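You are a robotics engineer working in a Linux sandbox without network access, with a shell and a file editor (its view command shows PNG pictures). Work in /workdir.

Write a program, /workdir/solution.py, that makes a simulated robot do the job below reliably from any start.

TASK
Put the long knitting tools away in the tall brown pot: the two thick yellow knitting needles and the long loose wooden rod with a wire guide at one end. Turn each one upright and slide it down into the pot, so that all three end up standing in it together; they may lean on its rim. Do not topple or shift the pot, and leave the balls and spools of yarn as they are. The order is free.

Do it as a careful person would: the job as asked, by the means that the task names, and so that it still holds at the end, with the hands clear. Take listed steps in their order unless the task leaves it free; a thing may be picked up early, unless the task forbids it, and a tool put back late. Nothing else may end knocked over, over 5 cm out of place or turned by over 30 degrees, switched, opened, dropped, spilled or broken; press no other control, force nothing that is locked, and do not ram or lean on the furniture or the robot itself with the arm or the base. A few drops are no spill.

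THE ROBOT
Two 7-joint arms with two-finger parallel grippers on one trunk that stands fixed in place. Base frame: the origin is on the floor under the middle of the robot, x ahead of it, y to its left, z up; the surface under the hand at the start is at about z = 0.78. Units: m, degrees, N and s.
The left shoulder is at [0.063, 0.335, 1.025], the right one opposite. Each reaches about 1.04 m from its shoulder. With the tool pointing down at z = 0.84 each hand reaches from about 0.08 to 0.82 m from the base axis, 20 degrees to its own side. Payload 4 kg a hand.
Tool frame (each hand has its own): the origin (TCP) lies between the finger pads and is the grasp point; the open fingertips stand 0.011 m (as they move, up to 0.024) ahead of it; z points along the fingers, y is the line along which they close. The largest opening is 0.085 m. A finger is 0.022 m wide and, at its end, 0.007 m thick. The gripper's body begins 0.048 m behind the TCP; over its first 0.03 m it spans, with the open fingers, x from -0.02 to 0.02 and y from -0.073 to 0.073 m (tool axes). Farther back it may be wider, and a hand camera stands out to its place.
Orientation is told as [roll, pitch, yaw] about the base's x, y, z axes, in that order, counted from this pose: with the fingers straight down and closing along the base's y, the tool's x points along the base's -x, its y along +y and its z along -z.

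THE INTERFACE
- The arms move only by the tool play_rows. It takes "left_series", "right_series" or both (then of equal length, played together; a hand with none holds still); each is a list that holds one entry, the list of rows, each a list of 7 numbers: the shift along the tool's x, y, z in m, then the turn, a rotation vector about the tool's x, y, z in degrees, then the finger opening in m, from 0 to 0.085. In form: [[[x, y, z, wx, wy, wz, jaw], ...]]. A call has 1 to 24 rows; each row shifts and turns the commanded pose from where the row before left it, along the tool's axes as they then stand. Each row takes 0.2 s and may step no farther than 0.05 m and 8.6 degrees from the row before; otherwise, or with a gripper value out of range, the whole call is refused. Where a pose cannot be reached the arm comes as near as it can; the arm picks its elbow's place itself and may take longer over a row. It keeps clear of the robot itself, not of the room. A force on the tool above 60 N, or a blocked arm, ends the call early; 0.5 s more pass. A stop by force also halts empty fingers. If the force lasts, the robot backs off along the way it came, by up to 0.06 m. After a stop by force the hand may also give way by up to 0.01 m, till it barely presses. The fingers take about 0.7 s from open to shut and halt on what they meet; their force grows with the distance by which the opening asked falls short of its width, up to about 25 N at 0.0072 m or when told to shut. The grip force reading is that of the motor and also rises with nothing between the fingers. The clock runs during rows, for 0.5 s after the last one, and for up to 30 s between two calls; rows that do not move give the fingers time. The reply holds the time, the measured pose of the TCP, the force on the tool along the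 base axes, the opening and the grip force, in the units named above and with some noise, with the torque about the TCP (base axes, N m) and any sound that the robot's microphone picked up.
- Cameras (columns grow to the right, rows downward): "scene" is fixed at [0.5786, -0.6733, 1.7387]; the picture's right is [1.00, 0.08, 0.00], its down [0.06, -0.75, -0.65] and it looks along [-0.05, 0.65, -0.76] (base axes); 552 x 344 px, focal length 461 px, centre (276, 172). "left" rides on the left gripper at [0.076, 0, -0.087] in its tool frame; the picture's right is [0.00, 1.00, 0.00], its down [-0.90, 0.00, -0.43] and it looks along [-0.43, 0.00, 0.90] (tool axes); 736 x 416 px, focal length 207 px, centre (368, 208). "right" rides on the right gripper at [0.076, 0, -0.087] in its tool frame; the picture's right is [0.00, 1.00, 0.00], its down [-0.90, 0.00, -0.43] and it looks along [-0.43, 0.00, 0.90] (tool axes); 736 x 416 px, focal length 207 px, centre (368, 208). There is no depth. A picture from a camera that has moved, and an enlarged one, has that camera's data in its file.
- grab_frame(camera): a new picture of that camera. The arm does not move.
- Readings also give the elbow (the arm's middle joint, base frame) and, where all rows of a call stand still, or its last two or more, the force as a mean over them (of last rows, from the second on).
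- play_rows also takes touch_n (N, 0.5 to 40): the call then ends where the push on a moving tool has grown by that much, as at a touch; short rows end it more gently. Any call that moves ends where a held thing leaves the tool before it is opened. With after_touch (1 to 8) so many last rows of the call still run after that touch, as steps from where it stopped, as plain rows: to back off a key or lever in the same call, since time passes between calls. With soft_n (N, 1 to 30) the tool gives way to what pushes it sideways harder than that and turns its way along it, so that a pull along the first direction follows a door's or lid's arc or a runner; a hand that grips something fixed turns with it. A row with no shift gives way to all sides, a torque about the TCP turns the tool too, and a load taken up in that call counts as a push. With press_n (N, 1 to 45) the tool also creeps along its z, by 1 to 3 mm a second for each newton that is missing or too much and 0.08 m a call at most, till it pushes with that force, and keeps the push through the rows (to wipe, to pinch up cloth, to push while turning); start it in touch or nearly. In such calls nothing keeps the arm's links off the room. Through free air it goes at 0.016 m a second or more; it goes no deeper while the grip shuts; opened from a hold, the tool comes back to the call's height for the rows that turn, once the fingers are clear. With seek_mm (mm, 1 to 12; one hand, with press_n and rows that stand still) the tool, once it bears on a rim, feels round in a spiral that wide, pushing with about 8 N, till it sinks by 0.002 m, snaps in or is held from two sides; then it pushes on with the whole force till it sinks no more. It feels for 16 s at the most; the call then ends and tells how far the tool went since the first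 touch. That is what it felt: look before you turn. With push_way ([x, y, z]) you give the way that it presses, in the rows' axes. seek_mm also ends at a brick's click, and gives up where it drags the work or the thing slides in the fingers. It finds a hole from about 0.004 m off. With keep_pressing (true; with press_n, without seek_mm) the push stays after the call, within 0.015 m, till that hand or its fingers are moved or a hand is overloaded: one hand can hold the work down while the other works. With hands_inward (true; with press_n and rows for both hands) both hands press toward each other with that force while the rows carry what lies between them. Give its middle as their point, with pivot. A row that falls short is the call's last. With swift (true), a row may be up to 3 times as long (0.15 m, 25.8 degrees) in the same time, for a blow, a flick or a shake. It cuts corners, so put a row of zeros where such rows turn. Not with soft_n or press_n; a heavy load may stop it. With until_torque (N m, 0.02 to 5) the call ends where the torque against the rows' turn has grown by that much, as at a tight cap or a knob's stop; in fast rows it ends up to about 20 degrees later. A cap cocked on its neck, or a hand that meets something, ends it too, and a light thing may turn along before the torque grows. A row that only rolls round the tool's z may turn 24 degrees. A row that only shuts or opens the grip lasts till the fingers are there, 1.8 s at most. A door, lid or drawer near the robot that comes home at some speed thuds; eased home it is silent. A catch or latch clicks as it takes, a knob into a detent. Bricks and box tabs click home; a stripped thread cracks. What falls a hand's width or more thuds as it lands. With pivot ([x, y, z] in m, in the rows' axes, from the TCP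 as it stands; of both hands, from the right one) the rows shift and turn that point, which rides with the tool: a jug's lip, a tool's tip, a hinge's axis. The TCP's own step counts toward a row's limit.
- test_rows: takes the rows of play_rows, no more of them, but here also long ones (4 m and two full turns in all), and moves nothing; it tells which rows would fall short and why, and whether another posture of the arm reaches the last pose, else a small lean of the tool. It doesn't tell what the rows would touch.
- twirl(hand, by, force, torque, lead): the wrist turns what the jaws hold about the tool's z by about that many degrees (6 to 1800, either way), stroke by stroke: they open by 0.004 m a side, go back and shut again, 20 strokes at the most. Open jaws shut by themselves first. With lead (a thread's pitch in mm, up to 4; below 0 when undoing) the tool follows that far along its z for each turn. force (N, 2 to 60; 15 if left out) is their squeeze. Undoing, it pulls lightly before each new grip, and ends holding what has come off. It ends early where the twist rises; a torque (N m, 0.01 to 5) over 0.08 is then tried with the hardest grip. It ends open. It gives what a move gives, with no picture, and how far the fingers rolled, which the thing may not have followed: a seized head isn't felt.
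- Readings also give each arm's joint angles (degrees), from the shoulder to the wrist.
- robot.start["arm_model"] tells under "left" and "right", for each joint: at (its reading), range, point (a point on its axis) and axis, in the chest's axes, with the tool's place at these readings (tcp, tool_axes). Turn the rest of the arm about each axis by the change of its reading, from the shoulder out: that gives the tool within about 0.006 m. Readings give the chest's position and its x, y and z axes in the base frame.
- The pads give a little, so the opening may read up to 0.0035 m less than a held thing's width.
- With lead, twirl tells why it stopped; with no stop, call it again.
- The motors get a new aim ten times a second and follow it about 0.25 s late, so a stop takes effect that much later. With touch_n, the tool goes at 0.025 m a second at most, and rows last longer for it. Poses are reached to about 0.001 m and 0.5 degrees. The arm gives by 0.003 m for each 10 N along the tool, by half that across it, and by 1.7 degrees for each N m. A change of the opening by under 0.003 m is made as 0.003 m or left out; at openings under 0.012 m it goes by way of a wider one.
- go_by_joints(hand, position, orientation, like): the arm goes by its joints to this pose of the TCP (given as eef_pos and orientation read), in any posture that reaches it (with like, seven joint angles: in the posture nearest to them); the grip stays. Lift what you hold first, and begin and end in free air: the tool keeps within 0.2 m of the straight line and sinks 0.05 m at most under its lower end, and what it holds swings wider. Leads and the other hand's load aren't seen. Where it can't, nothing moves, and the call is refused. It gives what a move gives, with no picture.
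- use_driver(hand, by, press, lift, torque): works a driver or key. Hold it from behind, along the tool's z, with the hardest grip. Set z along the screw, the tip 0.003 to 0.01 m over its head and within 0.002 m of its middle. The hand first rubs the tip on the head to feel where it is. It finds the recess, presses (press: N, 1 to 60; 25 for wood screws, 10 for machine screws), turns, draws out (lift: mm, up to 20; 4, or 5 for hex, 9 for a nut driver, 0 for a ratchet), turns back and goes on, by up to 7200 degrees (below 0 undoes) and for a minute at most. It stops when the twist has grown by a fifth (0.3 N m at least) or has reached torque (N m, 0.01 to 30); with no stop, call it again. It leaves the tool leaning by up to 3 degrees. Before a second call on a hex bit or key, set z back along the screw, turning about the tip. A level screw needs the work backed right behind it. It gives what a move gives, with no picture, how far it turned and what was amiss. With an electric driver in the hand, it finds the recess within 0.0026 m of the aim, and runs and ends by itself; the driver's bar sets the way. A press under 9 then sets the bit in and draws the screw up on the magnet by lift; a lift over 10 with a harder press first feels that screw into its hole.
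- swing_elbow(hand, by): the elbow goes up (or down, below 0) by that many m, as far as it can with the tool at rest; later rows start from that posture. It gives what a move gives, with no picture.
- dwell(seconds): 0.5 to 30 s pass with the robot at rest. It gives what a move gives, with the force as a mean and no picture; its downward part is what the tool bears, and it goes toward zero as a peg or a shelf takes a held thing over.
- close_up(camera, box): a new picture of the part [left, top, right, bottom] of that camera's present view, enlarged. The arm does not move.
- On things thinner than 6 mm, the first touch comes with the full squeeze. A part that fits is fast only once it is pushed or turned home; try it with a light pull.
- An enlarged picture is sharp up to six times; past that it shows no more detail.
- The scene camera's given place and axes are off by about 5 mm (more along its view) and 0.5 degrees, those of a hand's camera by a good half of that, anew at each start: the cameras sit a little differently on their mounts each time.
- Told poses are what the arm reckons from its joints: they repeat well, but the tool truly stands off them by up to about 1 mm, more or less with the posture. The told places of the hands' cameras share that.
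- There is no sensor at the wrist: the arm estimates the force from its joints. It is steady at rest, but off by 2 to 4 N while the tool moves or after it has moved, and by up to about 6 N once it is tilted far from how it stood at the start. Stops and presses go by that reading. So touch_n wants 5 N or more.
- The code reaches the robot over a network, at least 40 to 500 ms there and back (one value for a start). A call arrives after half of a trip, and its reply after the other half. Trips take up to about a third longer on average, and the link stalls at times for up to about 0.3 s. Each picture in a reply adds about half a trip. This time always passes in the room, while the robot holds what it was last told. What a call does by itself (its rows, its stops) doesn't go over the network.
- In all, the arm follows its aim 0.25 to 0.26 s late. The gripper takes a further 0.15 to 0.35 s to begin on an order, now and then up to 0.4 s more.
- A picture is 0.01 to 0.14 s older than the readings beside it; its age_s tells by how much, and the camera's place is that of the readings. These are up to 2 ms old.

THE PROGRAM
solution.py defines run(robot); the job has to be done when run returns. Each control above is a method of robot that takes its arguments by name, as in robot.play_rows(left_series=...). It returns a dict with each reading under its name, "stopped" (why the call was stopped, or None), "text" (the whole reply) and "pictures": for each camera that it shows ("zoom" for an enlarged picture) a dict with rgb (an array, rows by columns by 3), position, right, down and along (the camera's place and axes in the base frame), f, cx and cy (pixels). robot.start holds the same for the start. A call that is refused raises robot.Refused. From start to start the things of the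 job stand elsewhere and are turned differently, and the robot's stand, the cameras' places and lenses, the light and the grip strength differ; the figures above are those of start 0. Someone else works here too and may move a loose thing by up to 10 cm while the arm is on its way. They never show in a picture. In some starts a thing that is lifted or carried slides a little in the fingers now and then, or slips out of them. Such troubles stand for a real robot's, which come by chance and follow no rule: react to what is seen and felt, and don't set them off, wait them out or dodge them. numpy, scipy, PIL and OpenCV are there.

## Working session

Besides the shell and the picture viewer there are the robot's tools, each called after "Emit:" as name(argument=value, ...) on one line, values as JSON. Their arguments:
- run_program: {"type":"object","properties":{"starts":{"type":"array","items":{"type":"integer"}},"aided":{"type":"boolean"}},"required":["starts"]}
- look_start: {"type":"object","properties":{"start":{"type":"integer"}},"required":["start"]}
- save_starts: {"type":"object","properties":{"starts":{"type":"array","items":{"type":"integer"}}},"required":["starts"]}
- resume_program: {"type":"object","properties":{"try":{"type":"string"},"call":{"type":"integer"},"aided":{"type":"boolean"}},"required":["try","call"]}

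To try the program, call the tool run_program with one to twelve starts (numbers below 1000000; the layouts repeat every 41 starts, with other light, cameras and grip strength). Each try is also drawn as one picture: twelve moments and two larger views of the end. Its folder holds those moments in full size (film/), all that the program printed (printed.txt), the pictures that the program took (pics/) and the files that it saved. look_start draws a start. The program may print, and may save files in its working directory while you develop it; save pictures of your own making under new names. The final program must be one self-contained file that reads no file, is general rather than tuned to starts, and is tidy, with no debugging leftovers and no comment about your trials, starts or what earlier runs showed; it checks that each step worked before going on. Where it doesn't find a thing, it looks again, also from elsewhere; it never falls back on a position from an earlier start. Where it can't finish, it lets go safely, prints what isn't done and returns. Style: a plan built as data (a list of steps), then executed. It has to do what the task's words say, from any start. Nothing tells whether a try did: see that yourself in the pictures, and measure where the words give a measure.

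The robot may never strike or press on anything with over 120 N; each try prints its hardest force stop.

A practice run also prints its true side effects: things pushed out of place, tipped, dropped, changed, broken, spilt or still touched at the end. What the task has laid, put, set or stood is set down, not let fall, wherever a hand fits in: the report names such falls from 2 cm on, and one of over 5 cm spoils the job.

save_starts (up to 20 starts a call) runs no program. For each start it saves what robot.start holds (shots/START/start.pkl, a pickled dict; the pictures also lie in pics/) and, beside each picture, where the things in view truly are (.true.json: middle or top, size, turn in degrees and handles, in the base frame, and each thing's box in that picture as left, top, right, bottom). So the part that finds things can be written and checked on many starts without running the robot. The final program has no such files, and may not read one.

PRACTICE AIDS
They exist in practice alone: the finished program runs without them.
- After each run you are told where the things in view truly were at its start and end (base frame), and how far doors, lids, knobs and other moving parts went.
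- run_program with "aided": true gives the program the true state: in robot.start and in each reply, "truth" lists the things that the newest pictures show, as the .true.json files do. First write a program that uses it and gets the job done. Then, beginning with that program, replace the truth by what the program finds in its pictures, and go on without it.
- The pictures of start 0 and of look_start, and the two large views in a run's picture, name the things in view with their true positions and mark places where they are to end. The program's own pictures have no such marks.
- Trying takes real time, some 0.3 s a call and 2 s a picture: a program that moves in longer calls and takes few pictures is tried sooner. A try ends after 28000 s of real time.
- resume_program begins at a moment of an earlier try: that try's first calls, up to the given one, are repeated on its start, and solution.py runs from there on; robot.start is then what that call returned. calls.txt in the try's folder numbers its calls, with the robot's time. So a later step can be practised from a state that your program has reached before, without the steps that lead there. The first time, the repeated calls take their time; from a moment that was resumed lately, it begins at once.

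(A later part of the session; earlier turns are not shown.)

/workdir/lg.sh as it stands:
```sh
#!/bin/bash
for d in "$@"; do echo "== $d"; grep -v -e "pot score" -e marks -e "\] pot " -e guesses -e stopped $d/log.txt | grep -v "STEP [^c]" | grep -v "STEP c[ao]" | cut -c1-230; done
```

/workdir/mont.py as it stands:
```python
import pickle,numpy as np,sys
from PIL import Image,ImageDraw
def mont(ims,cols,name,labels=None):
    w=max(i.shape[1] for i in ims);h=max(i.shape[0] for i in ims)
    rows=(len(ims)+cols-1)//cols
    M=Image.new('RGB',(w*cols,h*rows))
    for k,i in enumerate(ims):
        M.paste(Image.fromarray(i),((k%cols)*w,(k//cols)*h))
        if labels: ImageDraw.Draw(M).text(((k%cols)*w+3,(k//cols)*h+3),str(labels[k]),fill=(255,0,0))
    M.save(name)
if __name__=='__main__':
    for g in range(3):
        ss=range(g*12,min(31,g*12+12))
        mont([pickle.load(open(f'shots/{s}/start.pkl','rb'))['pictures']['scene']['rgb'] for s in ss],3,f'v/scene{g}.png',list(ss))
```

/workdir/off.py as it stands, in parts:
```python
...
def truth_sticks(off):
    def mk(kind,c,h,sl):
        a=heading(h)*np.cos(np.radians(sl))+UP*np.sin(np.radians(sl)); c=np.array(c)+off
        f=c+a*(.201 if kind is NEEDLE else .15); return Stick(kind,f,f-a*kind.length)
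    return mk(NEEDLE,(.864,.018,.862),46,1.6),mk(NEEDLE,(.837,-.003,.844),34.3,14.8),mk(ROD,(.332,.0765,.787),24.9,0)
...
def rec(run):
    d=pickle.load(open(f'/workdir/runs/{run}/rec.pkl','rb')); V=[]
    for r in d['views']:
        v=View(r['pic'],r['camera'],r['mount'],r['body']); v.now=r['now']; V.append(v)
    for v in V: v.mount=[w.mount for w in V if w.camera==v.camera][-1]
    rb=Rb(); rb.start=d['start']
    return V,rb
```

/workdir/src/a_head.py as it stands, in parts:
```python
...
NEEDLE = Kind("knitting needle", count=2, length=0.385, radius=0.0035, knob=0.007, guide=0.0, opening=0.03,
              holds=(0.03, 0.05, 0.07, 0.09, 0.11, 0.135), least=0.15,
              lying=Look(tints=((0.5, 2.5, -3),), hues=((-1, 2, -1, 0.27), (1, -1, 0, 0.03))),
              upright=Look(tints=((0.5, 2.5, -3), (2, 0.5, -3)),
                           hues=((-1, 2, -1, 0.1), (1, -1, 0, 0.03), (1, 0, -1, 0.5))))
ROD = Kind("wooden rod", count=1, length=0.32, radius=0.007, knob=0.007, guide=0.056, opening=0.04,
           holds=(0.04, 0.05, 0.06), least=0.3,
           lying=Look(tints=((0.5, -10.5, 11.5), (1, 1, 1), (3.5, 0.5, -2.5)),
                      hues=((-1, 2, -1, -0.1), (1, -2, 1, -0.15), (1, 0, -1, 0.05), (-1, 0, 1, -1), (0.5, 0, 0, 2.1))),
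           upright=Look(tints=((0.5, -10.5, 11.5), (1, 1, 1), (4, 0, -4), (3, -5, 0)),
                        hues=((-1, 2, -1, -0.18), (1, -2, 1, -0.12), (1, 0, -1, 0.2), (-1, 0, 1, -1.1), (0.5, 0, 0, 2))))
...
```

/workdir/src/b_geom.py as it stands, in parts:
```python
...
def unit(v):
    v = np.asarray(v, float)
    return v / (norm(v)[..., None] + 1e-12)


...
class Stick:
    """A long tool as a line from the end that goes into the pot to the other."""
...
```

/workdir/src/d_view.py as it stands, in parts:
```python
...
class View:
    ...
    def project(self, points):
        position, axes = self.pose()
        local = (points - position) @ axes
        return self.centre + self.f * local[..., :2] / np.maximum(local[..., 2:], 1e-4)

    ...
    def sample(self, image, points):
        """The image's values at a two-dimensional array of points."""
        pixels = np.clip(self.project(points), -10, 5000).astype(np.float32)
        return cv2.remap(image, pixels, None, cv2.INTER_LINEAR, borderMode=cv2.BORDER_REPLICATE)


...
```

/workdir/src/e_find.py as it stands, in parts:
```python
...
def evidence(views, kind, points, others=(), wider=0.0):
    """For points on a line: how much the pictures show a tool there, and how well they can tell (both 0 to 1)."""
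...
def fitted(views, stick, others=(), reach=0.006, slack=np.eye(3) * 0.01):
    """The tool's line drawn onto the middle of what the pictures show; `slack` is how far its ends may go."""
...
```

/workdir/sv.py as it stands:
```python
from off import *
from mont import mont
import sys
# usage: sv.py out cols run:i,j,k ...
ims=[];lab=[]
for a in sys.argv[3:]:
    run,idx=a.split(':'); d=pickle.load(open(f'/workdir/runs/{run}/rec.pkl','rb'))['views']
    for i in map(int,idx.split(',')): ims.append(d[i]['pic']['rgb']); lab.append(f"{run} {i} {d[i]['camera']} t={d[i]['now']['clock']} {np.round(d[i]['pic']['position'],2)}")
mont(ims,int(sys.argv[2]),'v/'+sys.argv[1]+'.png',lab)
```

View /workdir/v/a.png

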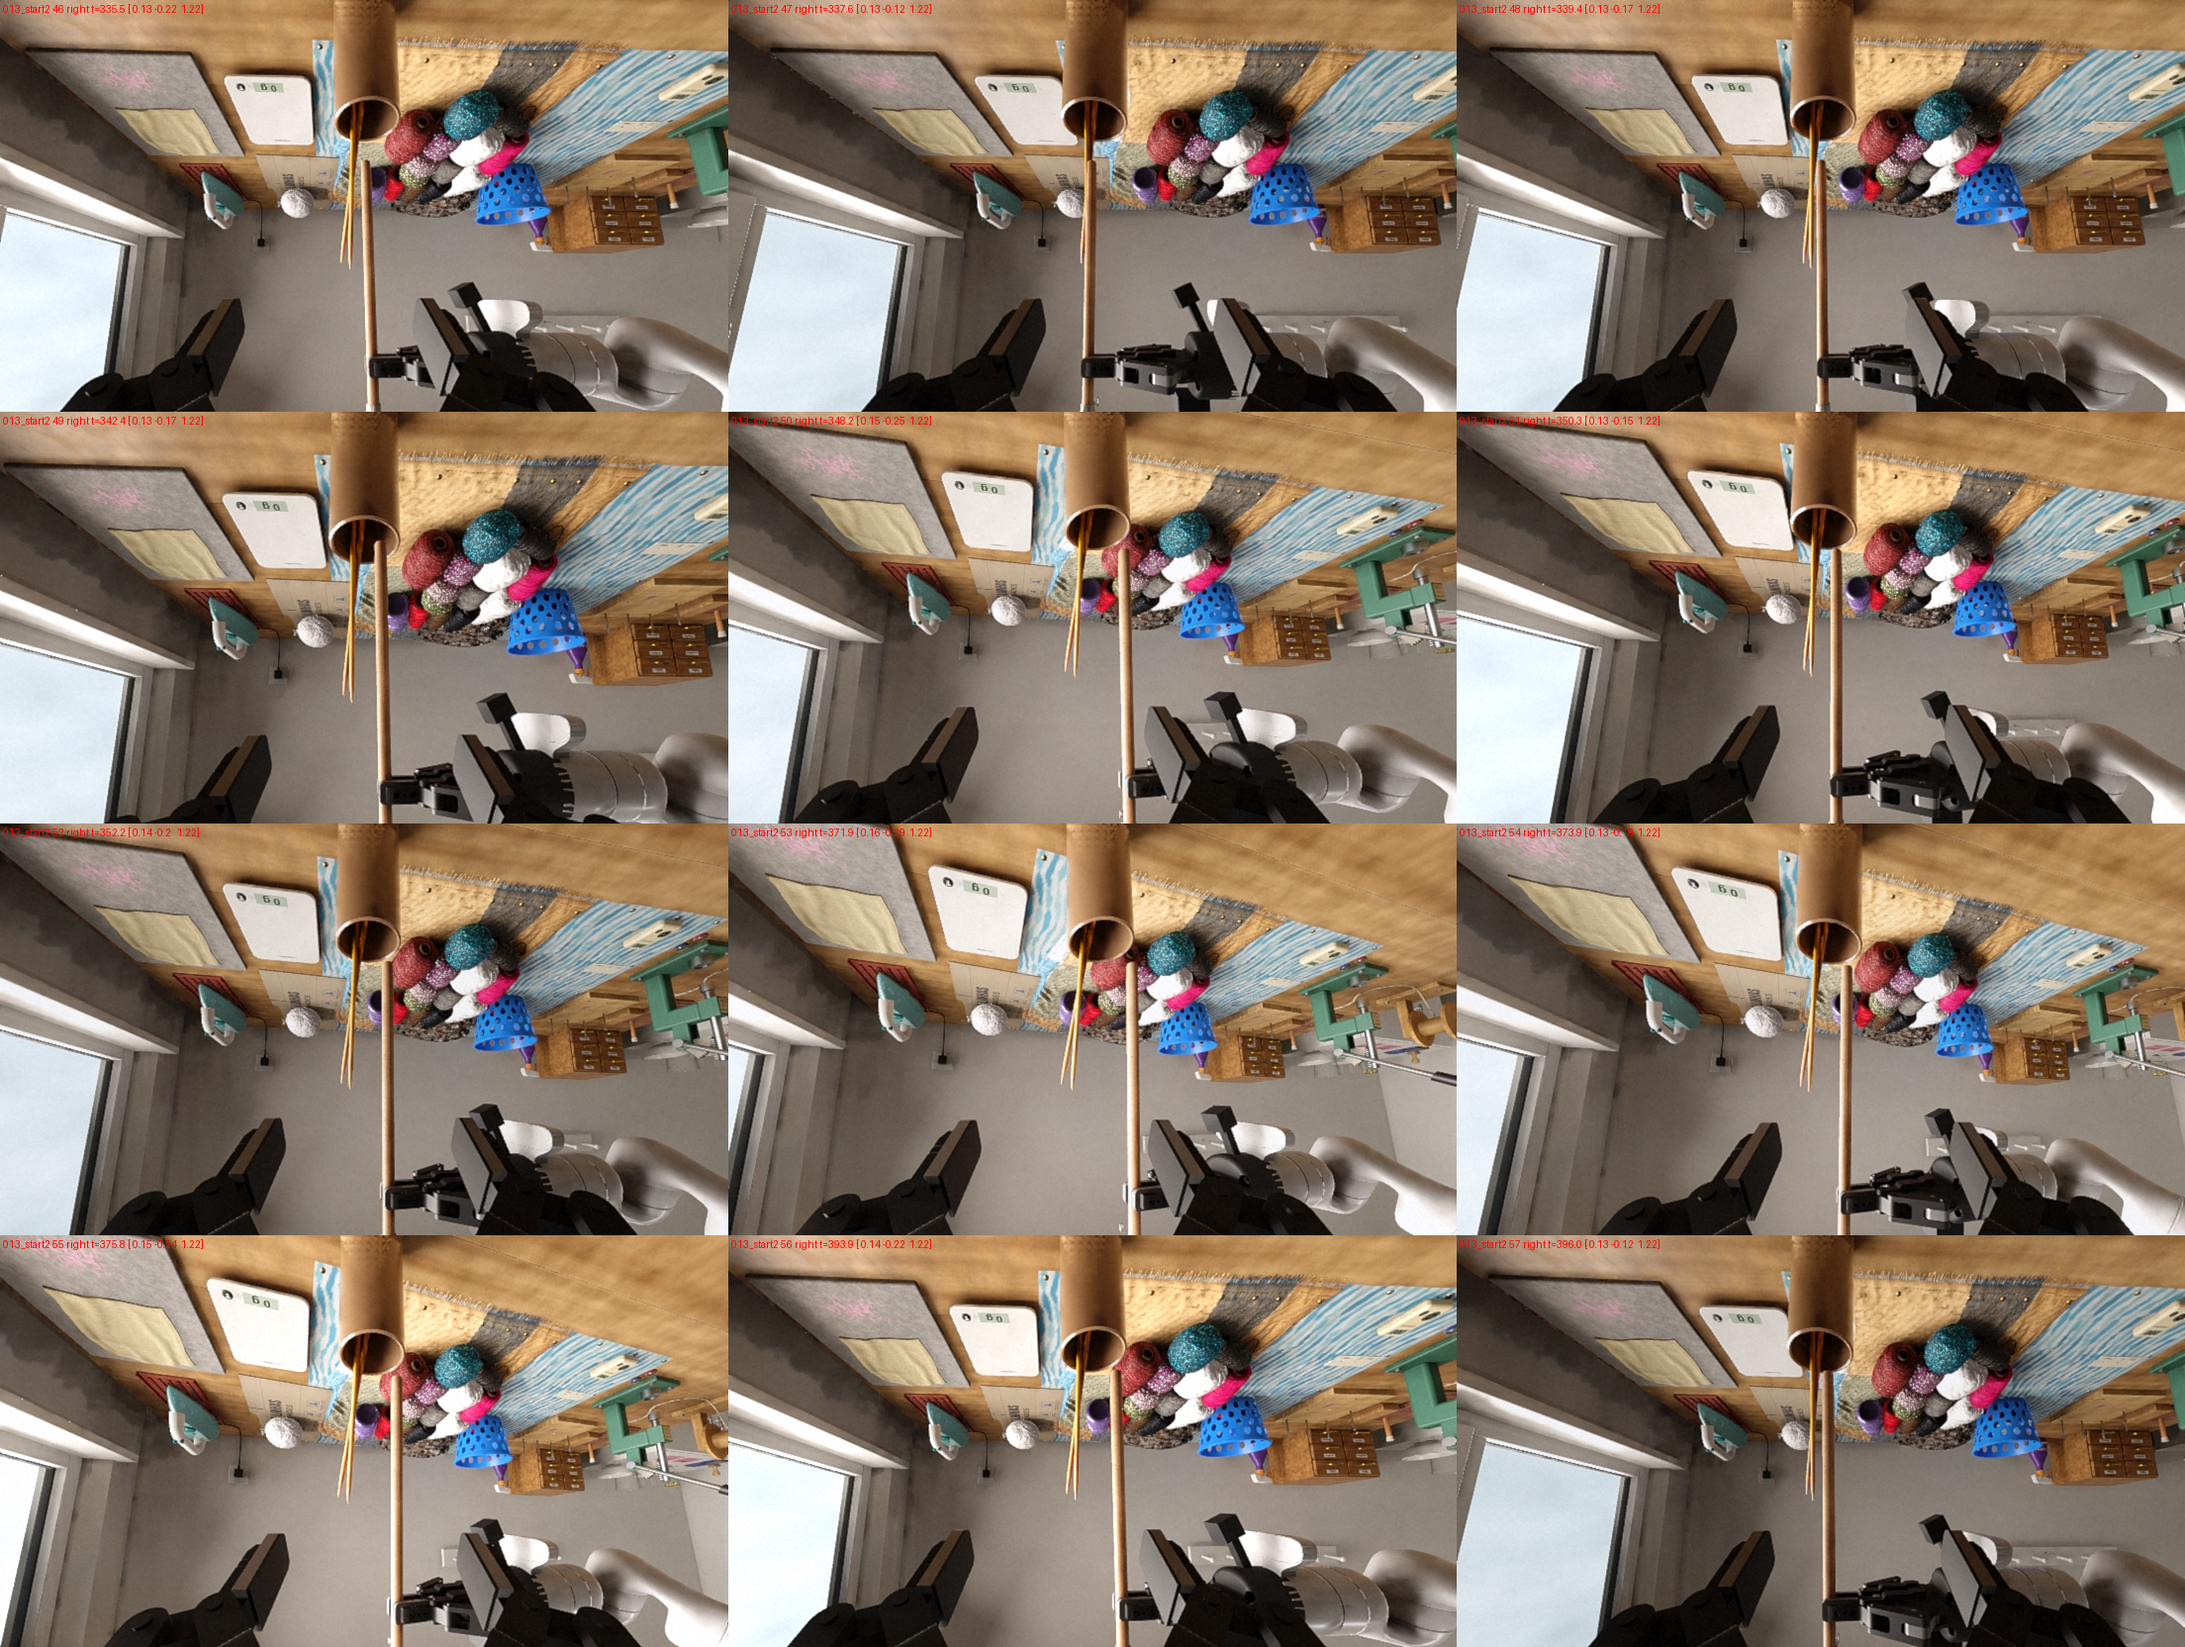

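```bash
cd /workdir && ./lg.sh runs/013_start8 | grep -v -e glance -e "\] left" -e width -e still| cut -c1-190 | head -75
```

```text
== runs/013_start8
[6 cpu 9] lying <kni foot [1.006 0.166 0.867] top [ 0.738 -0.109  0.86 ] h -134 el -1> <kni foot [1.01  0.115 0.898] top [ 0.701 -0.094  0.806] h -146 el -14> <woo foot [0.475 0.142 0.788] t
[6 cpu 9] STEP choose 23.6
[6 cpu 12] grasp right (35, 1, 0.05)  down 0.81 own 0.42 total 0.66 [ 13.0872  35.7372  10.7776  80.2054 -43.699   43.4655  66.8169]
[9 cpu 14] close <kni foot [ 0.736 -0.112  0.857] top [1.004 0.163 0.861] h 46 el 1> <kni foot [ 0.755 -0.057  0.821] top [1.06  0.155 0.917] h 35 el 15>
[9 cpu 19] grasp right (35, 1, 0.03)  down 0.81 own 0.45 total 0.48 [  9.4395  33.8341   6.8325  83.8335 -41.7514  41.7214  67.8877]
[10 cpu 19] recheck 0.69 [-0.0029 -0.0056 -0.    ] [-0.0046 -0.0039 -0.0001]
[13 cpu 20] held <kni foot [ 0.45  -0.161  1.042] top [ 0.434 -0.158  1.426] h 169 el 88> [ 0.0122 -0.0018  0.0069] [-0.0051  0.0012  0.0066]
[13 cpu 21] way in [-0.018 -0.006  0.785] [-0.002 -0.002  0.98 ] [0.0287 0.0104 0.98  ] room 0.015026334038989727 0.01 0.08
[15 cpu 21] down [-0.0165 -0.004   0.7904]
[19 cpu 21] standing <kni foot [ 0.426 -0.166  0.803] top [ 0.528 -0.136  1.172] h 16 el 74>
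[19 cpu 21] STEP choose 135.9
[19 cpu 32] grasp right (35, 1, 0.07)  down 0.58 own 0.59 total 1.12 [  3.7503  43.9581   8.5215  78.155  -73.8771  53.3621  76.8718]
[22 cpu 34] close <kni foot [ 0.692 -0.099  0.795] top [0.997 0.109 0.901] h 34 el 16>
[22 cpu 39] grasp right (25, 1, 0.135)  down 0.59 own 1.06 total 1.95 [ -2.2773  56.6512   6.8752  52.8587 -62.9458  73.7687  57.9953]
[23 cpu 39] recheck 0.76 [-0.075  -0.0532 -0.0278] [-0.0786 -0.0495 -0.0243]
[23 cpu 39] SETBACK the knitting needle has moved
[30 cpu 44] standing <kni foot [ 0.425 -0.168  0.8  ] top [ 0.527 -0.14   1.169] h 15 el 74>
[30 cpu 46] lying <kni foot [0.994 0.109 0.899] top [ 0.689 -0.103  0.799] h -145 el -15> <woo foot [0.477 0.142 0.788] top [0.186 0.006 0.791] h -155 el 1>
[30 cpu 46] STEP choose 229.4
[30 cpu 53] grasp right (35, 1, 0.11)  down 0.57 own 0.77 total 1.51 [ -3.488   40.14     0.5225  86.3907 -72.2786  50.2199  82.6453]
[33 cpu 54] close <kni foot [ 0.691 -0.099  0.796] top [0.996 0.108 0.903] h 34 el 16>
[33 cpu 58] grasp right (25, 1, 0.11) low down 0.59 own 2.13 total 2.92 [ -6.5841  53.4547   1.582   59.7726 -59.3676  71.5378  61.5153]
[34 cpu 59] recheck 0.72 [-0.0931 -0.067  -0.0355] [-0.0994 -0.0606 -0.0294]
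[34 cpu 59] SETBACK the knitting needle has moved
[41 cpu 61] standing <kni foot [ 0.426 -0.17   0.8  ] top [ 0.527 -0.14   1.169] h 16 el 74>
[41 cpu 63] lying <kni foot [ 0.696 -0.096  0.8  ] top [0.999 0.115 0.905] h 35 el 16> <woo foot [0.477 0.142 0.789] top [0.186 0.006 0.791] h -155 el 0>
[41 cpu 63] STEP choose 315.1
[41 cpu 68] grasp right (25, 1, 0.07) low down 0.74 own 2.54 total 3.01 [  7.9298  34.0646   7.9921  91.3127 -60.9005  40.8406  74.7646]
[44 cpu 69] close <kni foot [ 0.743 -0.065  0.813] top [1.044 0.143 0.927] h 35 el 17>
[44 cpu 73] grasp right (35, 1, 0.11) low down 0.54 own 3.49 total 4.0 [ -2.9364  46.7029  -3.2212  79.0727 -73.066   46.5828  82.5283]
[45 cpu 73] recheck 0.87 [-0.06   -0.048  -0.0263] [-0.065  -0.0423 -0.0231]
[45 cpu 73] SETBACK the knitting needle has moved
[52 cpu 75] standing <kni foot [ 0.425 -0.172  0.803] top [ 0.528 -0.14   1.171] h 17 el 74>
[52 cpu 78] lying <woo foot [0.477 0.141 0.791] top [0.185 0.006 0.792] h -155 el 0>
[52 cpu 78] SETBACK not all of the tools were found
[59 cpu 81] standing <kni foot [ 0.424 -0.172  0.803] top [ 0.528 -0.139  1.171] h 17 el 74>
[59 cpu 82] lying <kni foot [0.994 0.11  0.899] top [ 0.688 -0.104  0.808] h -145 el -14> <woo foot [0.475 0.141 0.789] top [0.184 0.006 0.79 ] h -155 el 0>
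[59 cpu 82] STEP choose 438.6
[59 cpu 88] grasp right (35, 1, 0.07)  down 0.59 own 0.56 total 0.95 [  1.7945  37.1407  12.7254  91.9114 -76.7835  57.2372  86.4734]
[62 cpu 89] close <kni foot [0.996 0.107 0.899] top [ 0.69  -0.101  0.796] h -146 el -15>
[62 cpu 93] grasp right (25, 1, 0.135)  down 0.59 own 2.03 total 2.99 [ -1.1904  56.4795  10.468   53.1004 -65.1676  75.51    58.2645]
[63 cpu 93] recheck 0.8 [-0.0946 -0.066  -0.0331] [-0.099  -0.0615 -0.0288]
[63 cpu 93] SETBACK the knitting needle has moved
[70 cpu 95] standing <kni foot [ 0.425 -0.168  0.8  ] top [ 0.527 -0.14   1.169] h 15 el 74>
[70 cpu 98] lying <kni foot [0.996 0.109 0.897] top [ 0.69  -0.103  0.802] h -145 el -14> <woo foot [0.477 0.143 0.789] top [0.186 0.007 0.79 ] h -155 el 0>
[70 cpu 98] STEP choose 523.1
[70 cpu 102] grasp right (25, 1, 0.07) low down 0.75 own 1.1 total 1.62 [  8.7013  33.7428   9.3712  90.9136 -58.8553  42.0097  72.3313]
[73 cpu 103] close <kni foot [ 0.77  -0.047  0.825] top [1.073 0.166 0.927] h 35 el 16>
[73 cpu 106] grasp right (25, 1, 0.03)  down 0.59 own 3.06 total 3.36 [ -3.4389  56.8783   4.7957  51.9217 -60.4737  74.3147  57.161 ]
[74 cpu 106] recheck 0.72 [-0.0781 -0.0588 -0.0295] [-0.0806 -0.0563 -0.0271]
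[74 cpu 106] SETBACK the knitting needle has moved
[81 cpu 109] standing <kni foot [ 0.425 -0.166  0.8  ] top [ 0.528 -0.141  1.169] h 14 el 74>
[81 cpu 111] lying <woo foot [0.476 0.141 0.789] top [0.185 0.006 0.791] h -155 el 0>
[81 cpu 111] SETBACK not all of the tools were found
[88 cpu 114] standing <kni foot [ 0.426 -0.169  0.8  ] top [ 0.528 -0.14   1.169] h 16 el 74>
[88 cpu 117] lying <woo foot [0.477 0.142 0.79 ] top [0.186 0.006 0.791] h -155 el 0>
[88 cpu 117] SETBACK not all of the tools were found
[95 cpu 120] standing <kni foot [ 0.425 -0.168  0.8  ] top [ 0.527 -0.14   1.169] h 15 el 74>
[95 cpu 122] lying <kni foot [0.996 0.111 0.898] top [ 0.689 -0.103  0.812] h -145 el -13> <woo foot [0.476 0.142 0.79 ] top [0.185 0.006 0.791] h -155 el 0>
[95 cpu 122] STEP choose 692.9
[95 cpu 130] grasp right (35, 1, 0.05)  down 0.6 own 0.61 total 0.91 [ -8.3314  35.4965  -1.8271  93.7835 -69.1751  50.3839  84.0863]
[98 cpu 130] close <kni foot [0.995 0.106 0.9  ] top [ 0.689 -0.102  0.798] h -146 el -15>
[98 cpu 135] grasp right (12, 1, 0.03) low down 0.87 own 2.84 total 3.32 [  4.3007  36.6583  -0.8152  79.896  -31.2041  49.1113  47.4392]
[99 cpu 135] recheck 0.81 [ 0.     -0.0048 -0.0016] [-0.0036 -0.     -0.0004]
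[102 cpu 137] held <kni foot [ 0.454 -0.142  1.032] top [ 0.437 -0.16   1.415] h -135 el 86> [ 0.0145  0.0197 -0.0035] [-0.0033  0.003  -0.0042]
[102 cpu 137] way in [ 0.006 -0.022  0.785] [ 0.002 -0.018  0.98 ] [ 0.0287 -0.0104  0.98  ] room 0.009786965366761907 0.01 0.024501948258921206
[104 cpu 137] down [ 0.0067 -0.0193  0.7825]
[108 cpu 138] standing <kni foot [ 0.429 -0.166  0.797] top [ 0.509 -0.135  1.171] h 21 el 77> <kni foot [ 0.421 -0.16   0.797] top [ 0.523 -0.13   1.166] h 16 el 74>
[108 cpu 138] STEP choose 815.5
[108 cpu 141] grasp left (0, -1, 0.04) low down 1.0 own 1.49 total 2.95 [ 85.1139  12.4463  28.1864 113.0935  -7.3731  56.156  101.6493]
[111 cpu 142] close <woo foot [0.475 0.143 0.789] top [0.184 0.008 0.786] h -155 el -1>
[111 cpu 144] grasp left (0, -1, 0.04) low down 1.0 own 1.57 total 2.83 [ 80.6486  12.2345  21.2964 113.7732  -4.6567  54.8391  97.9786]
[112 cpu 144] recheck 0.88 [0.0028 0.0011 0.    ] [0.0025 0.0018 0.    ]
[115 cpu 147] held <woo foot [ 0.44  -0.177  1.045] top [ 0.444 -0.153  1.365] h 79 el 86> [-0.0016 -0.0129  0.0099] [0.0031 0.0095 0.0091]
```

```bash
cd /workdir && for s in 6 7 9; do echo == $s; grep -v -e "pot score" -e "\] pot " -e stopped -e marks runs/013_start$s/log.txt | tac | sed '/STEP let_go/q' | tac | cut -c1-260 | head -24; done
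```

```text
== 6
[62 cpu 66] STEP let_go 378.3
[62 cpu 66] STEP confirm 386.3
[66 cpu 67] knitting needle guesses 88 scores [0.76 0.72]
[66 cpu 67] knitting needle guesses 88 scores [0.79]
[66 cpu 67] wooden rod guesses 9 scores [0.64]
[66 cpu 67] standing <kni foot [ 0.43  -0.144  0.794] top [ 0.517 -0.146  1.168] h -1 el 77> <woo foot [ 0.453 -0.211  0.785] top [ 0.395 -0.117  1.086] h 122 el 70>
[73 cpu 71] knitting needle guesses 113 scores [0.72 0.61]
[73 cpu 72] wooden rod guesses 18 scores [0.72]
[73 cpu 72] standing <kni foot [ 0.424 -0.151  0.8  ] top [ 0.519 -0.145  1.172] h 4 el 76> <kni foot [ 0.41  -0.15   0.794] top [ 0.537 -0.159  1.156] h -4 el 71> <woo foot [ 0.461 -0.191  0.77 ] top [ 0.398 -0.114  1.075] h 130 el 72>
[73 cpu 72] lying
[73 cpu 72] END 437.4
== 7
[41 cpu 52] STEP let_go 337.5
[41 cpu 52] STEP confirm 346.5
[45 cpu 53] knitting needle guesses 22 scores [0.65]
[45 cpu 53] wooden rod guesses 15 scores [0.41 0.42]
[45 cpu 53] wooden rod guesses 15 scores [0.54]
[45 cpu 53] standing <kni foot [ 0.423 -0.163  0.794] top [ 0.522 -0.184  1.165] h -12 el 75> <woo foot [ 0.451 -0.124  0.767] top [ 0.39  -0.171  1.079] h -143 el 76>
[45 cpu 53] SETBACK not all that was put in is seen to stand in the pot
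[52 cpu 62] knitting needle guesses 97 scores [0.81 0.27]
[52 cpu 62] standing <kni foot [ 0.422 -0.164  0.797] top [ 0.523 -0.183  1.167] h -11 el 74> <kni foot [ 0.437 -0.151  0.756] top [ 0.381 -0.185  1.134] h -149 el 80>
[52 cpu 64] wooden rod guesses 25 scores [0.48 0.44 0.39]
[52 cpu 64] lying
[52 cpu 64] SETBACK not all of the tools were found
[59 cpu 67] knitting needle guesses 111 scores [0.79]
[59 cpu 68] wooden rod guesses 58 scores [0.77]
[59 cpu 68] standing <kni foot [ 0.421 -0.168  0.8  ] top [ 0.524 -0.182  1.169] h -8 el 74> <woo foot [ 0.457 -0.137  0.779] top [ 0.384 -0.188  1.087] h -145 el 74>
[59 cpu 69] lying
[59 cpu 69] SETBACK not all of the tools were found
[66 cpu 72] knitting needle guesses 102 scores [0.79 0.28]
[66 cpu 73] wooden rod guesses 67 scores [0.62]
[66 cpu 73] standing <kni foot [ 0.419 -0.171  0.8  ] top [ 0.524 -0.182  1.169] h -6 el 74> <kni foot [ 0.411 -0.174  0.756] top [ 0.394 -0.174  1.139] h 180 el 87> <woo foot [ 0.45  -0.123  0.787] top [ 0.401 -0.181  1.099] h -130 el 76>
[66 cpu 73] lying
[66 cpu 73] END 493.2
== 9
[41 cpu 44] STEP let_go 310.2
[41 cpu 44] STEP confirm 318.4
[45 cpu 45] knitting needle guesses 51 scores [0.68 0.65]
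[45 cpu 45] standing <kni foot [ 0.417 -0.261  0.791] top [ 0.505 -0.307  1.162] h -28 el 75> <kni foot [ 0.408 -0.238  0.794] top [ 0.516 -0.323  1.152] h -38 el 69>
[45 cpu 45] SETBACK not all that was put in is seen to stand in the pot
[52 cpu 52] knitting needle guesses 20 scores [-0.    0.19  0.34]
[52 cpu 52] knitting needle guesses 20 scores [0.18 0.5 ]
[52 cpu 52] standing <kni foot [ 0.415 -0.281  0.797] top [ 0.506 -0.318  1.168] h -22 el 75> <kni foot [ 0.416 -0.254  0.785] top [ 0.514 -0.319  1.151] h -33 el 72>
[52 cpu 53] wooden rod guesses 15 scores [0.48]
[52 cpu 53] lying
[52 cpu 53] SETBACK not all of the tools were found
[59 cpu 56] knitting needle guesses 44 scores [0.76 0.47]
[59 cpu 56] standing <kni foot [ 0.417 -0.253  0.797] top [ 0.517 -0.328  1.16 ] h -37 el 71> <kni foot [ 0.417 -0.276  0.8  ] top [ 0.506 -0.312  1.172] h -22 el 75>
[59 cpu 57] wooden rod guesses 13 scores [0.49]
[59 cpu 57] lying
[59 cpu 57] SETBACK not all of the tools were found
[66 cpu 59] knitting needle guesses 101 scores [0.72 0.39]
[66 cpu 59] standing <kni foot [ 0.421 -0.239  0.8  ] top [ 0.517 -0.33   1.16 ] h -44 el 70> <kni foot [ 0.417 -0.271  0.8  ] top [ 0.506 -0.313  1.171] h -25 el 75>
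[66 cpu 60] wooden rod guesses 18 scores [0.51 0.26 0.47 0.27]
[66 cpu 60] wooden rod guesses 18 scores [0.51 0.33 0.28]
[66 cpu 61] wooden rod guesses 18 scores [0.51 0.31]
[66 cpu 61] lying
[66 cpu 61] SETBACK not all of the tools were found
[73 cpu 63] knitting needle guesses 42 scores [0.71 0.36]
```

```bash
cd /workdir && python3 sv.py a 2 013_start8:20,22,71,73 && python3 sv.py b 3 013_start9:41,43,44,50,57,64 013_start7:41,43,44
```

```text
(no output)
```

View /workdir/v/a.png

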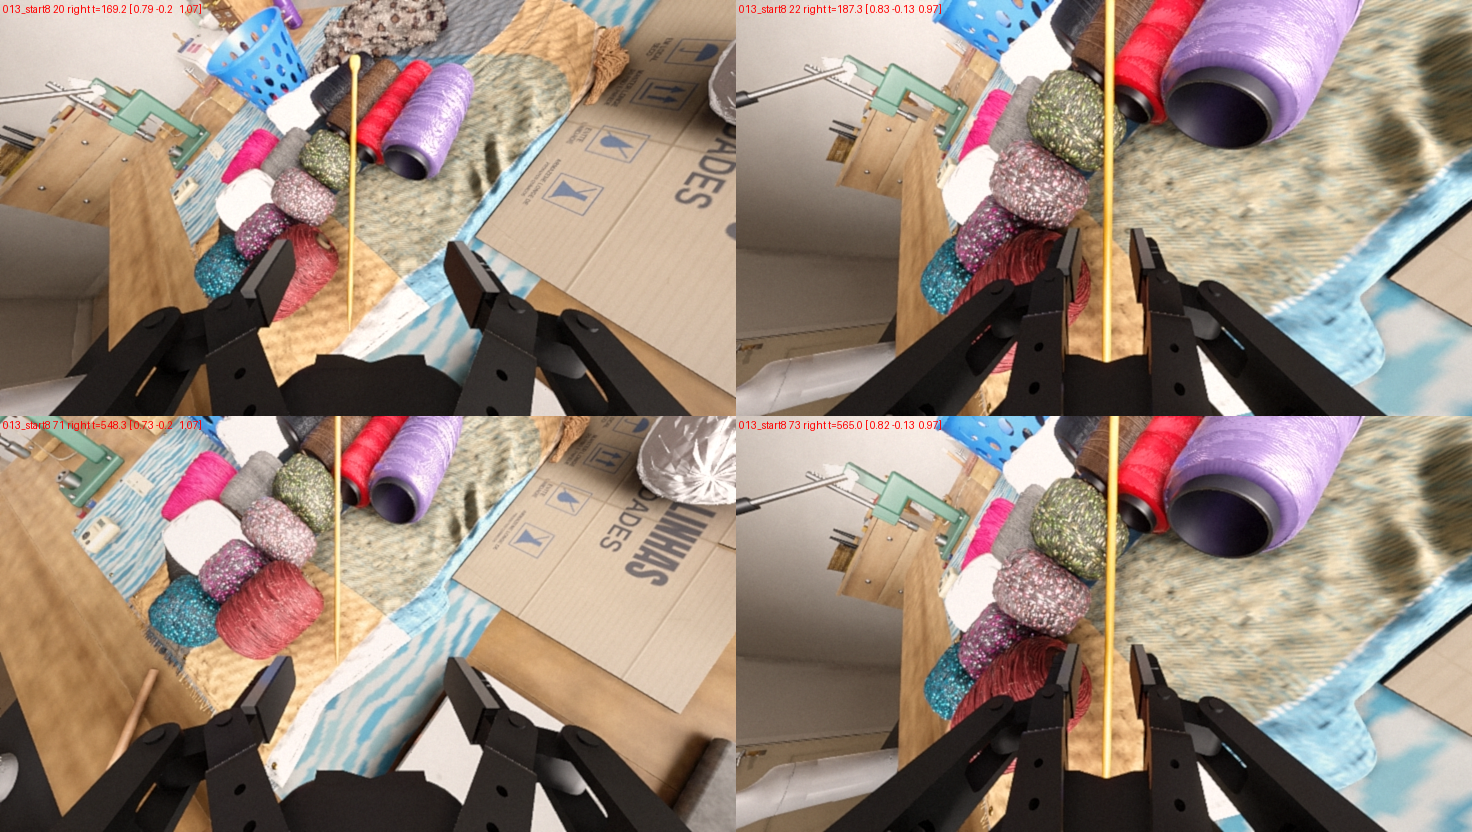

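View /workdir/v/b.png

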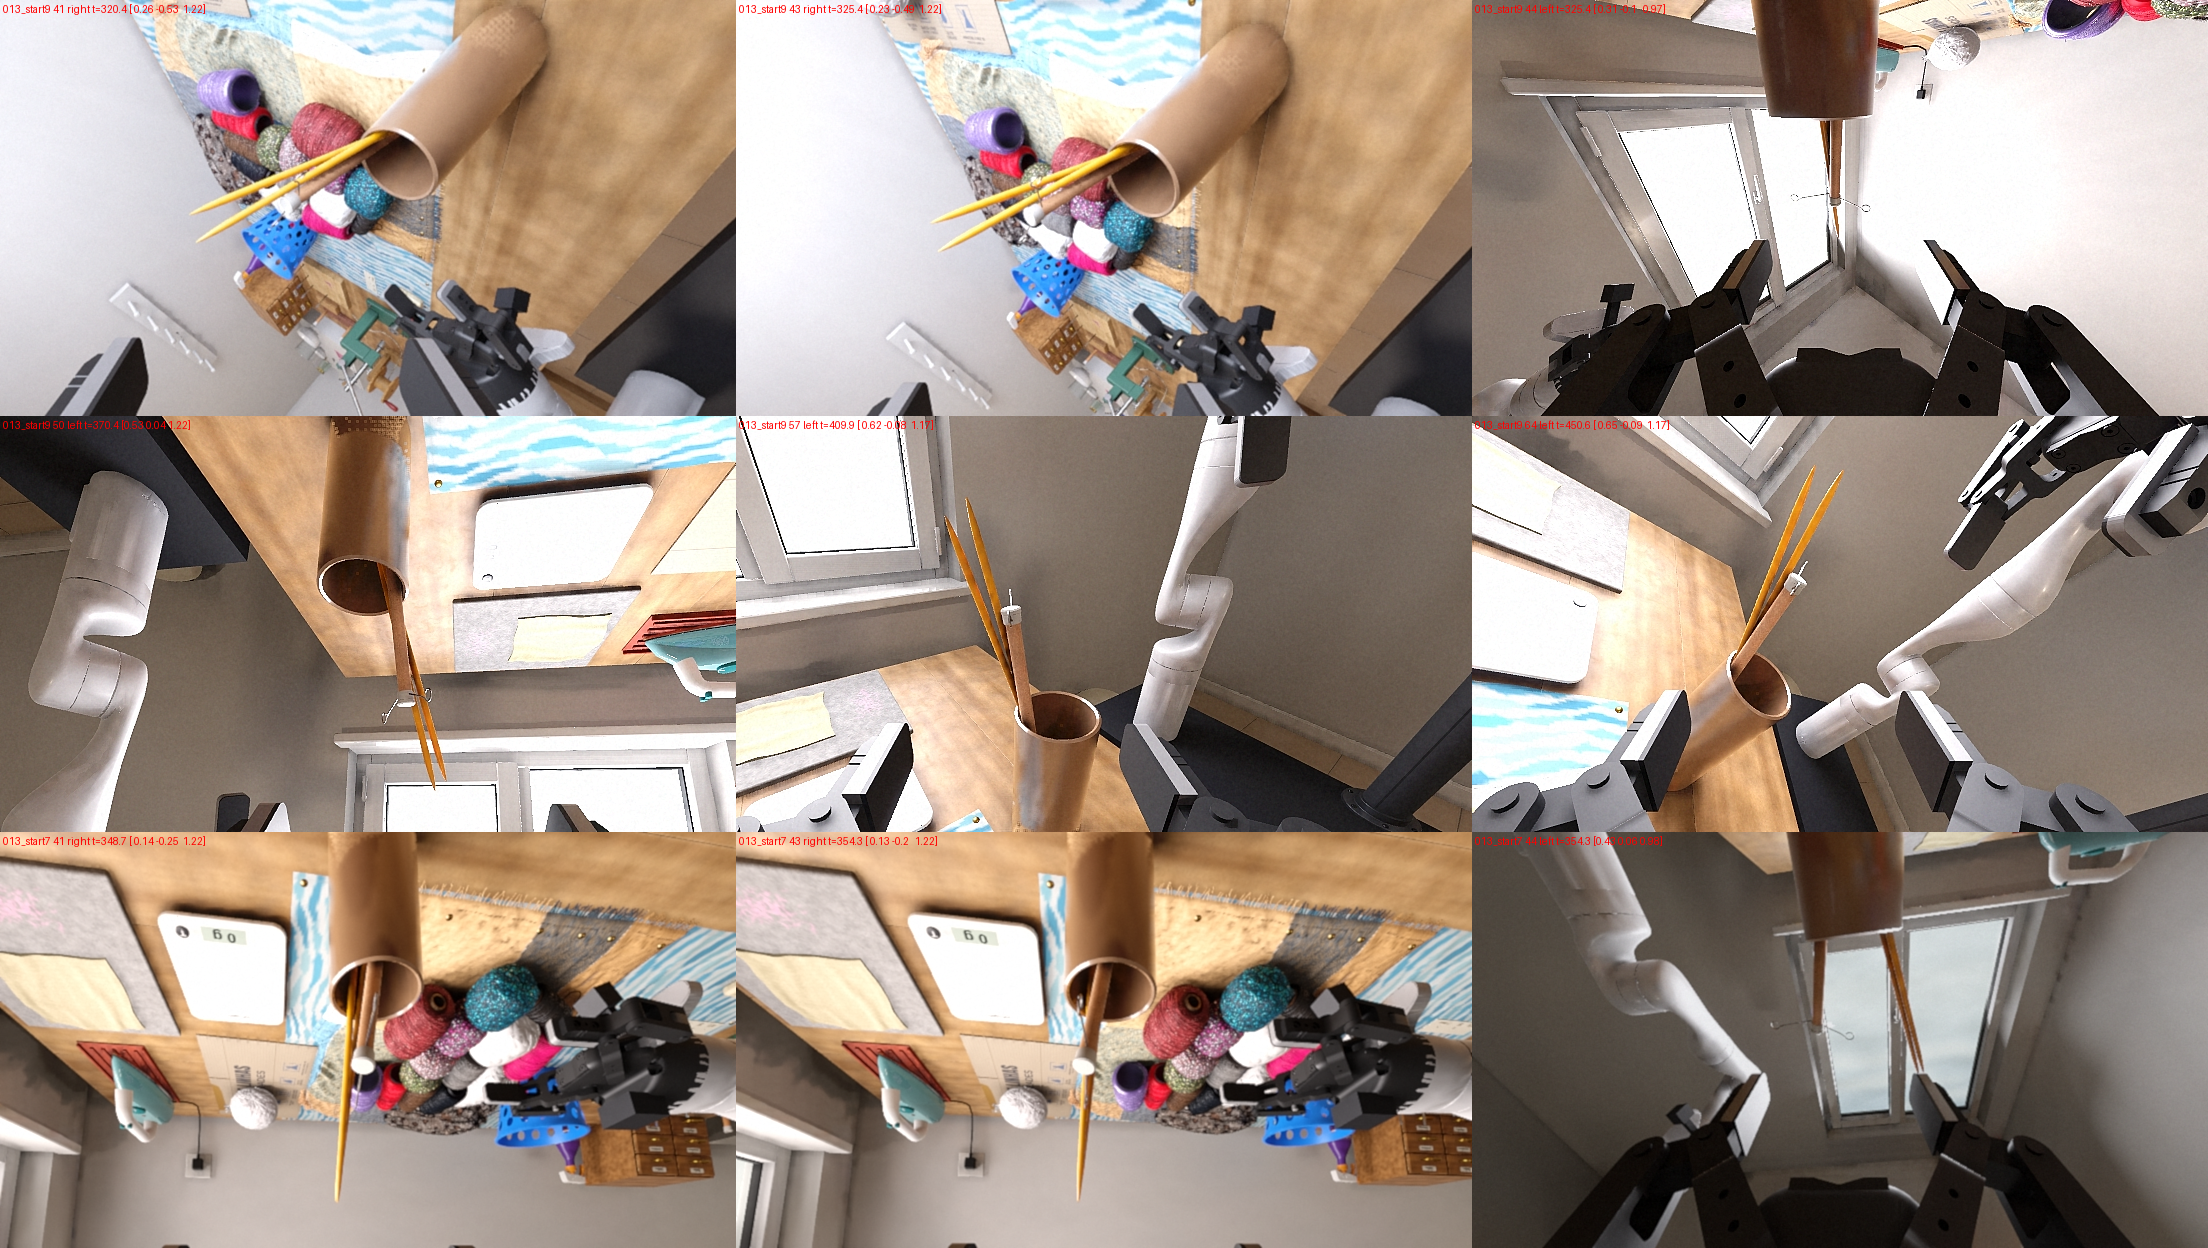

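```bash
cd /workdir && cat > ev.py <<'E'
from off import *
import re
def nums(s): return np.array([float(x) for x in s.split()])
def sticks_in(line):
    return [Stick(NEEDLE if k=='kni' else ROD, nums(f), nums(t)) for k,f,t in re.findall(r'<(\w+) foot \[([^\]]*)\] top \[([^\]]*)\]',line)]
def S(s):
    a = s.axis
    return f"<{s.kind.name[:3]} {np.round(s.foot, 3)} {np.round(s.top, 3)} h{np.degrees(np.arctan2(a[1], a[0])):.0f} el{np.degrees(np.arcsin(a[2])):.0f}>"
def events(run):
    """list of dict(n, what, sticks, pot, standing(before), step, line)"""
    out=[]; pot=None; standing=[]; step='survey'; lying=[]
    for line in open(f'/workdir/runs/{run}/log.txt'):
        m=re.match(r'\[(\d+) cpu \d+\] (\w+)(.*)',line)
        if not m: continue
        n,w,rest=int(m[1]),m[2],m[3]
        if w=='pot' and 'score' not in rest: pot=nums(rest.strip()[1:-1])
        if w=='STEP': step=rest.split()[0]
        if w=='SETBACK' and step!='watch' and step!='lower': step='survey'
        if w in('standing','held','close','lying','recheck','glance','way'):
            out.append(dict(n=n,what=w,sticks=sticks_in(rest),pot=pot,standing=standing,lying=lying,step=step,line=rest,
                            tail=[nums(x) for x in re.findall(r'\[([^\]]*)\]',rest.split('>')[-1])]))
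        if w=='standing' and (step!='watch' or len(sticks_in(rest))==len(standing)): standing=sticks_in(rest)
        if w=='lying': lying=sticks_in(rest)
    return out
def take(V,n,k,pot):
    vs=V[n-k:n]
    for v in vs: v.pot=pot
    return vs
def draw(v,sticks,scale=1):
    im=v.rgb.copy()
    for s,c in zip(sticks,[(255,0,0),(0,255,0),(0,0,255),(255,0,255),(0,255,255)]*3):
        for p in v.project(np.linspace(s.foot,s.top,24)): cv2.circle(im,tuple(np.int32(np.clip(p,-99,999)).tolist()),1,c,-1)
    return im
E
cat > t27.py <<'E'
from ev import *
V,rb=rec('013_start8')
E=[e for e in events('013_start8') if e['what']=='close']
A,B,R=truth_sticks(np.zeros(3))
for e in E[1:]:
    vs=take(V,e['n'],3,e['pot'])
    s=fitted(vs,B)
    pts=s.top+np.outer(np.arange(-0.06,0.46,0.012),-s.axis)
    sh,w=evidence(vs,NEEDLE,np.array(s.top+np.outer(np.arange(-0.06,0.46,0.003),-s.axis)),wider=0.0035)
    sh0,w=evidence(vs,NEEDLE,np.array(s.top+np.outer(np.arange(-0.06,0.46,0.003),-s.axis)),wider=0.0)
    print(e['n'],''.join(str(min(9,int(x*10))) if y>0.1 else '.' for x,y in zip(sh,w)))
    print('  ',''.join(str(min(9,int(x*10))) if y>0.1 else '.' for x,y in zip(sh0,w)))
v=V[71]; s=fitted(V[70:73],B)
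for d in (0.03,0.06,0.1,0.2):
    p=s.top-d*s.axis; ac=unit(np.cross(s.axis,p-v.position))
    print(d,v.sample(v.rgb,(p+np.outer(np.arange(-0.009,0.0091,0.0015),ac))[None])[0].T)
E
python3 t27.py
```

```text
22 000000000000000000000001346766666644334433344434565555545678999999999999999999999999999999999999999999999999999999999999987667876655335678999888999960000000000000000000000000
   000000000000000000000000124444444444443333344444666655566899999999999999999998999898999998666677567666799999996554579888976555766664101345599975555320000000000000000000000000
33 00000000000000000000000345776556775556543345445666678777778999999999999999998889998889999999999999999999999988777778999887777666543455689999985434420000000000000000000000000.
   00000000000000000000000245665555566666654445555677778888888999999999999999999988777767885455566899999898554410013677778777766655431112455699987654200000000000000000000000000.
44 00000000000000000000000000111112210001222345444455554456787766555566666677776688777776543356679999866679988754320001111112212230..............................................
   00000000000000000000000000011012211111233445555556665567888765555556655677777668978777510146666898545665543333100011111112322220..............................................
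62 0000000000000000000000367788888887777754578777777887767899999999999999999998878997789999999999999987779999999888778888877777776665544667899999864568600000000000000...........
   0000000000000000000000256777777777778766666677777888888999999999999999999999988877889753234456666654669997665311334455544433344321002666799998743344200000000000000...........
73 000000000000000000000000012332344322234323444344433333467877766667667777777765566543455346666899999842133676432200112211123...................................................
   000000000000000000000000001222344332334333444444444444578777666666666677777775577654453124666669998332333233310000012222112...................................................
98 00000000000000000000002357999999988999889999999999999999999999999999999999988999988999999999999999999999999977655666776789987654323456679999987668840000000...................
   00000000000000000000001246778988788999999999999999999999999999999999999999999988988875544587313798899889987643455666665678642000001346689878754333310000000...................
111 .....................................................00000000.................................................................................................................
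   .....................................................00000000.................................................................................................................
141 ..............................................................................................................................................................................
   ..............................................................................................................................................................................
0.03 [[204 199 197 203 207 211 242 255 255 247 240 241 246]
 [153 148 146 151 151 155 198 230 234 215 200 198 202]
 [105 100  99 102  93  82 121 164 174 152 137 141 149]]
0.06 [[184 187 191 199 201 198 231 253 255 254 243 247 252]
 [135 137 140 148 146 141 181 224 240 233 213 212 217]
 [ 90  90  93 100  92  73 104 156 184 178 158 159 167]]
0.1 [[212 221 225 229 236 224 226 251 255 255 240 223 217]
 [168 179 183 186 189 176 183 223 244 243 225 209 203]
 [118 128 134 136 138 115 110 154 188 196 186 177 178]]
0.2 [[221 207 194 163 155 171 203 243 255 253 227 177 120]
 [209 193 181 149 136 141 166 211 240 242 214 164 109]
 [184 169 159 129 114 105 107 143 182 197 177 132  87]]
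```

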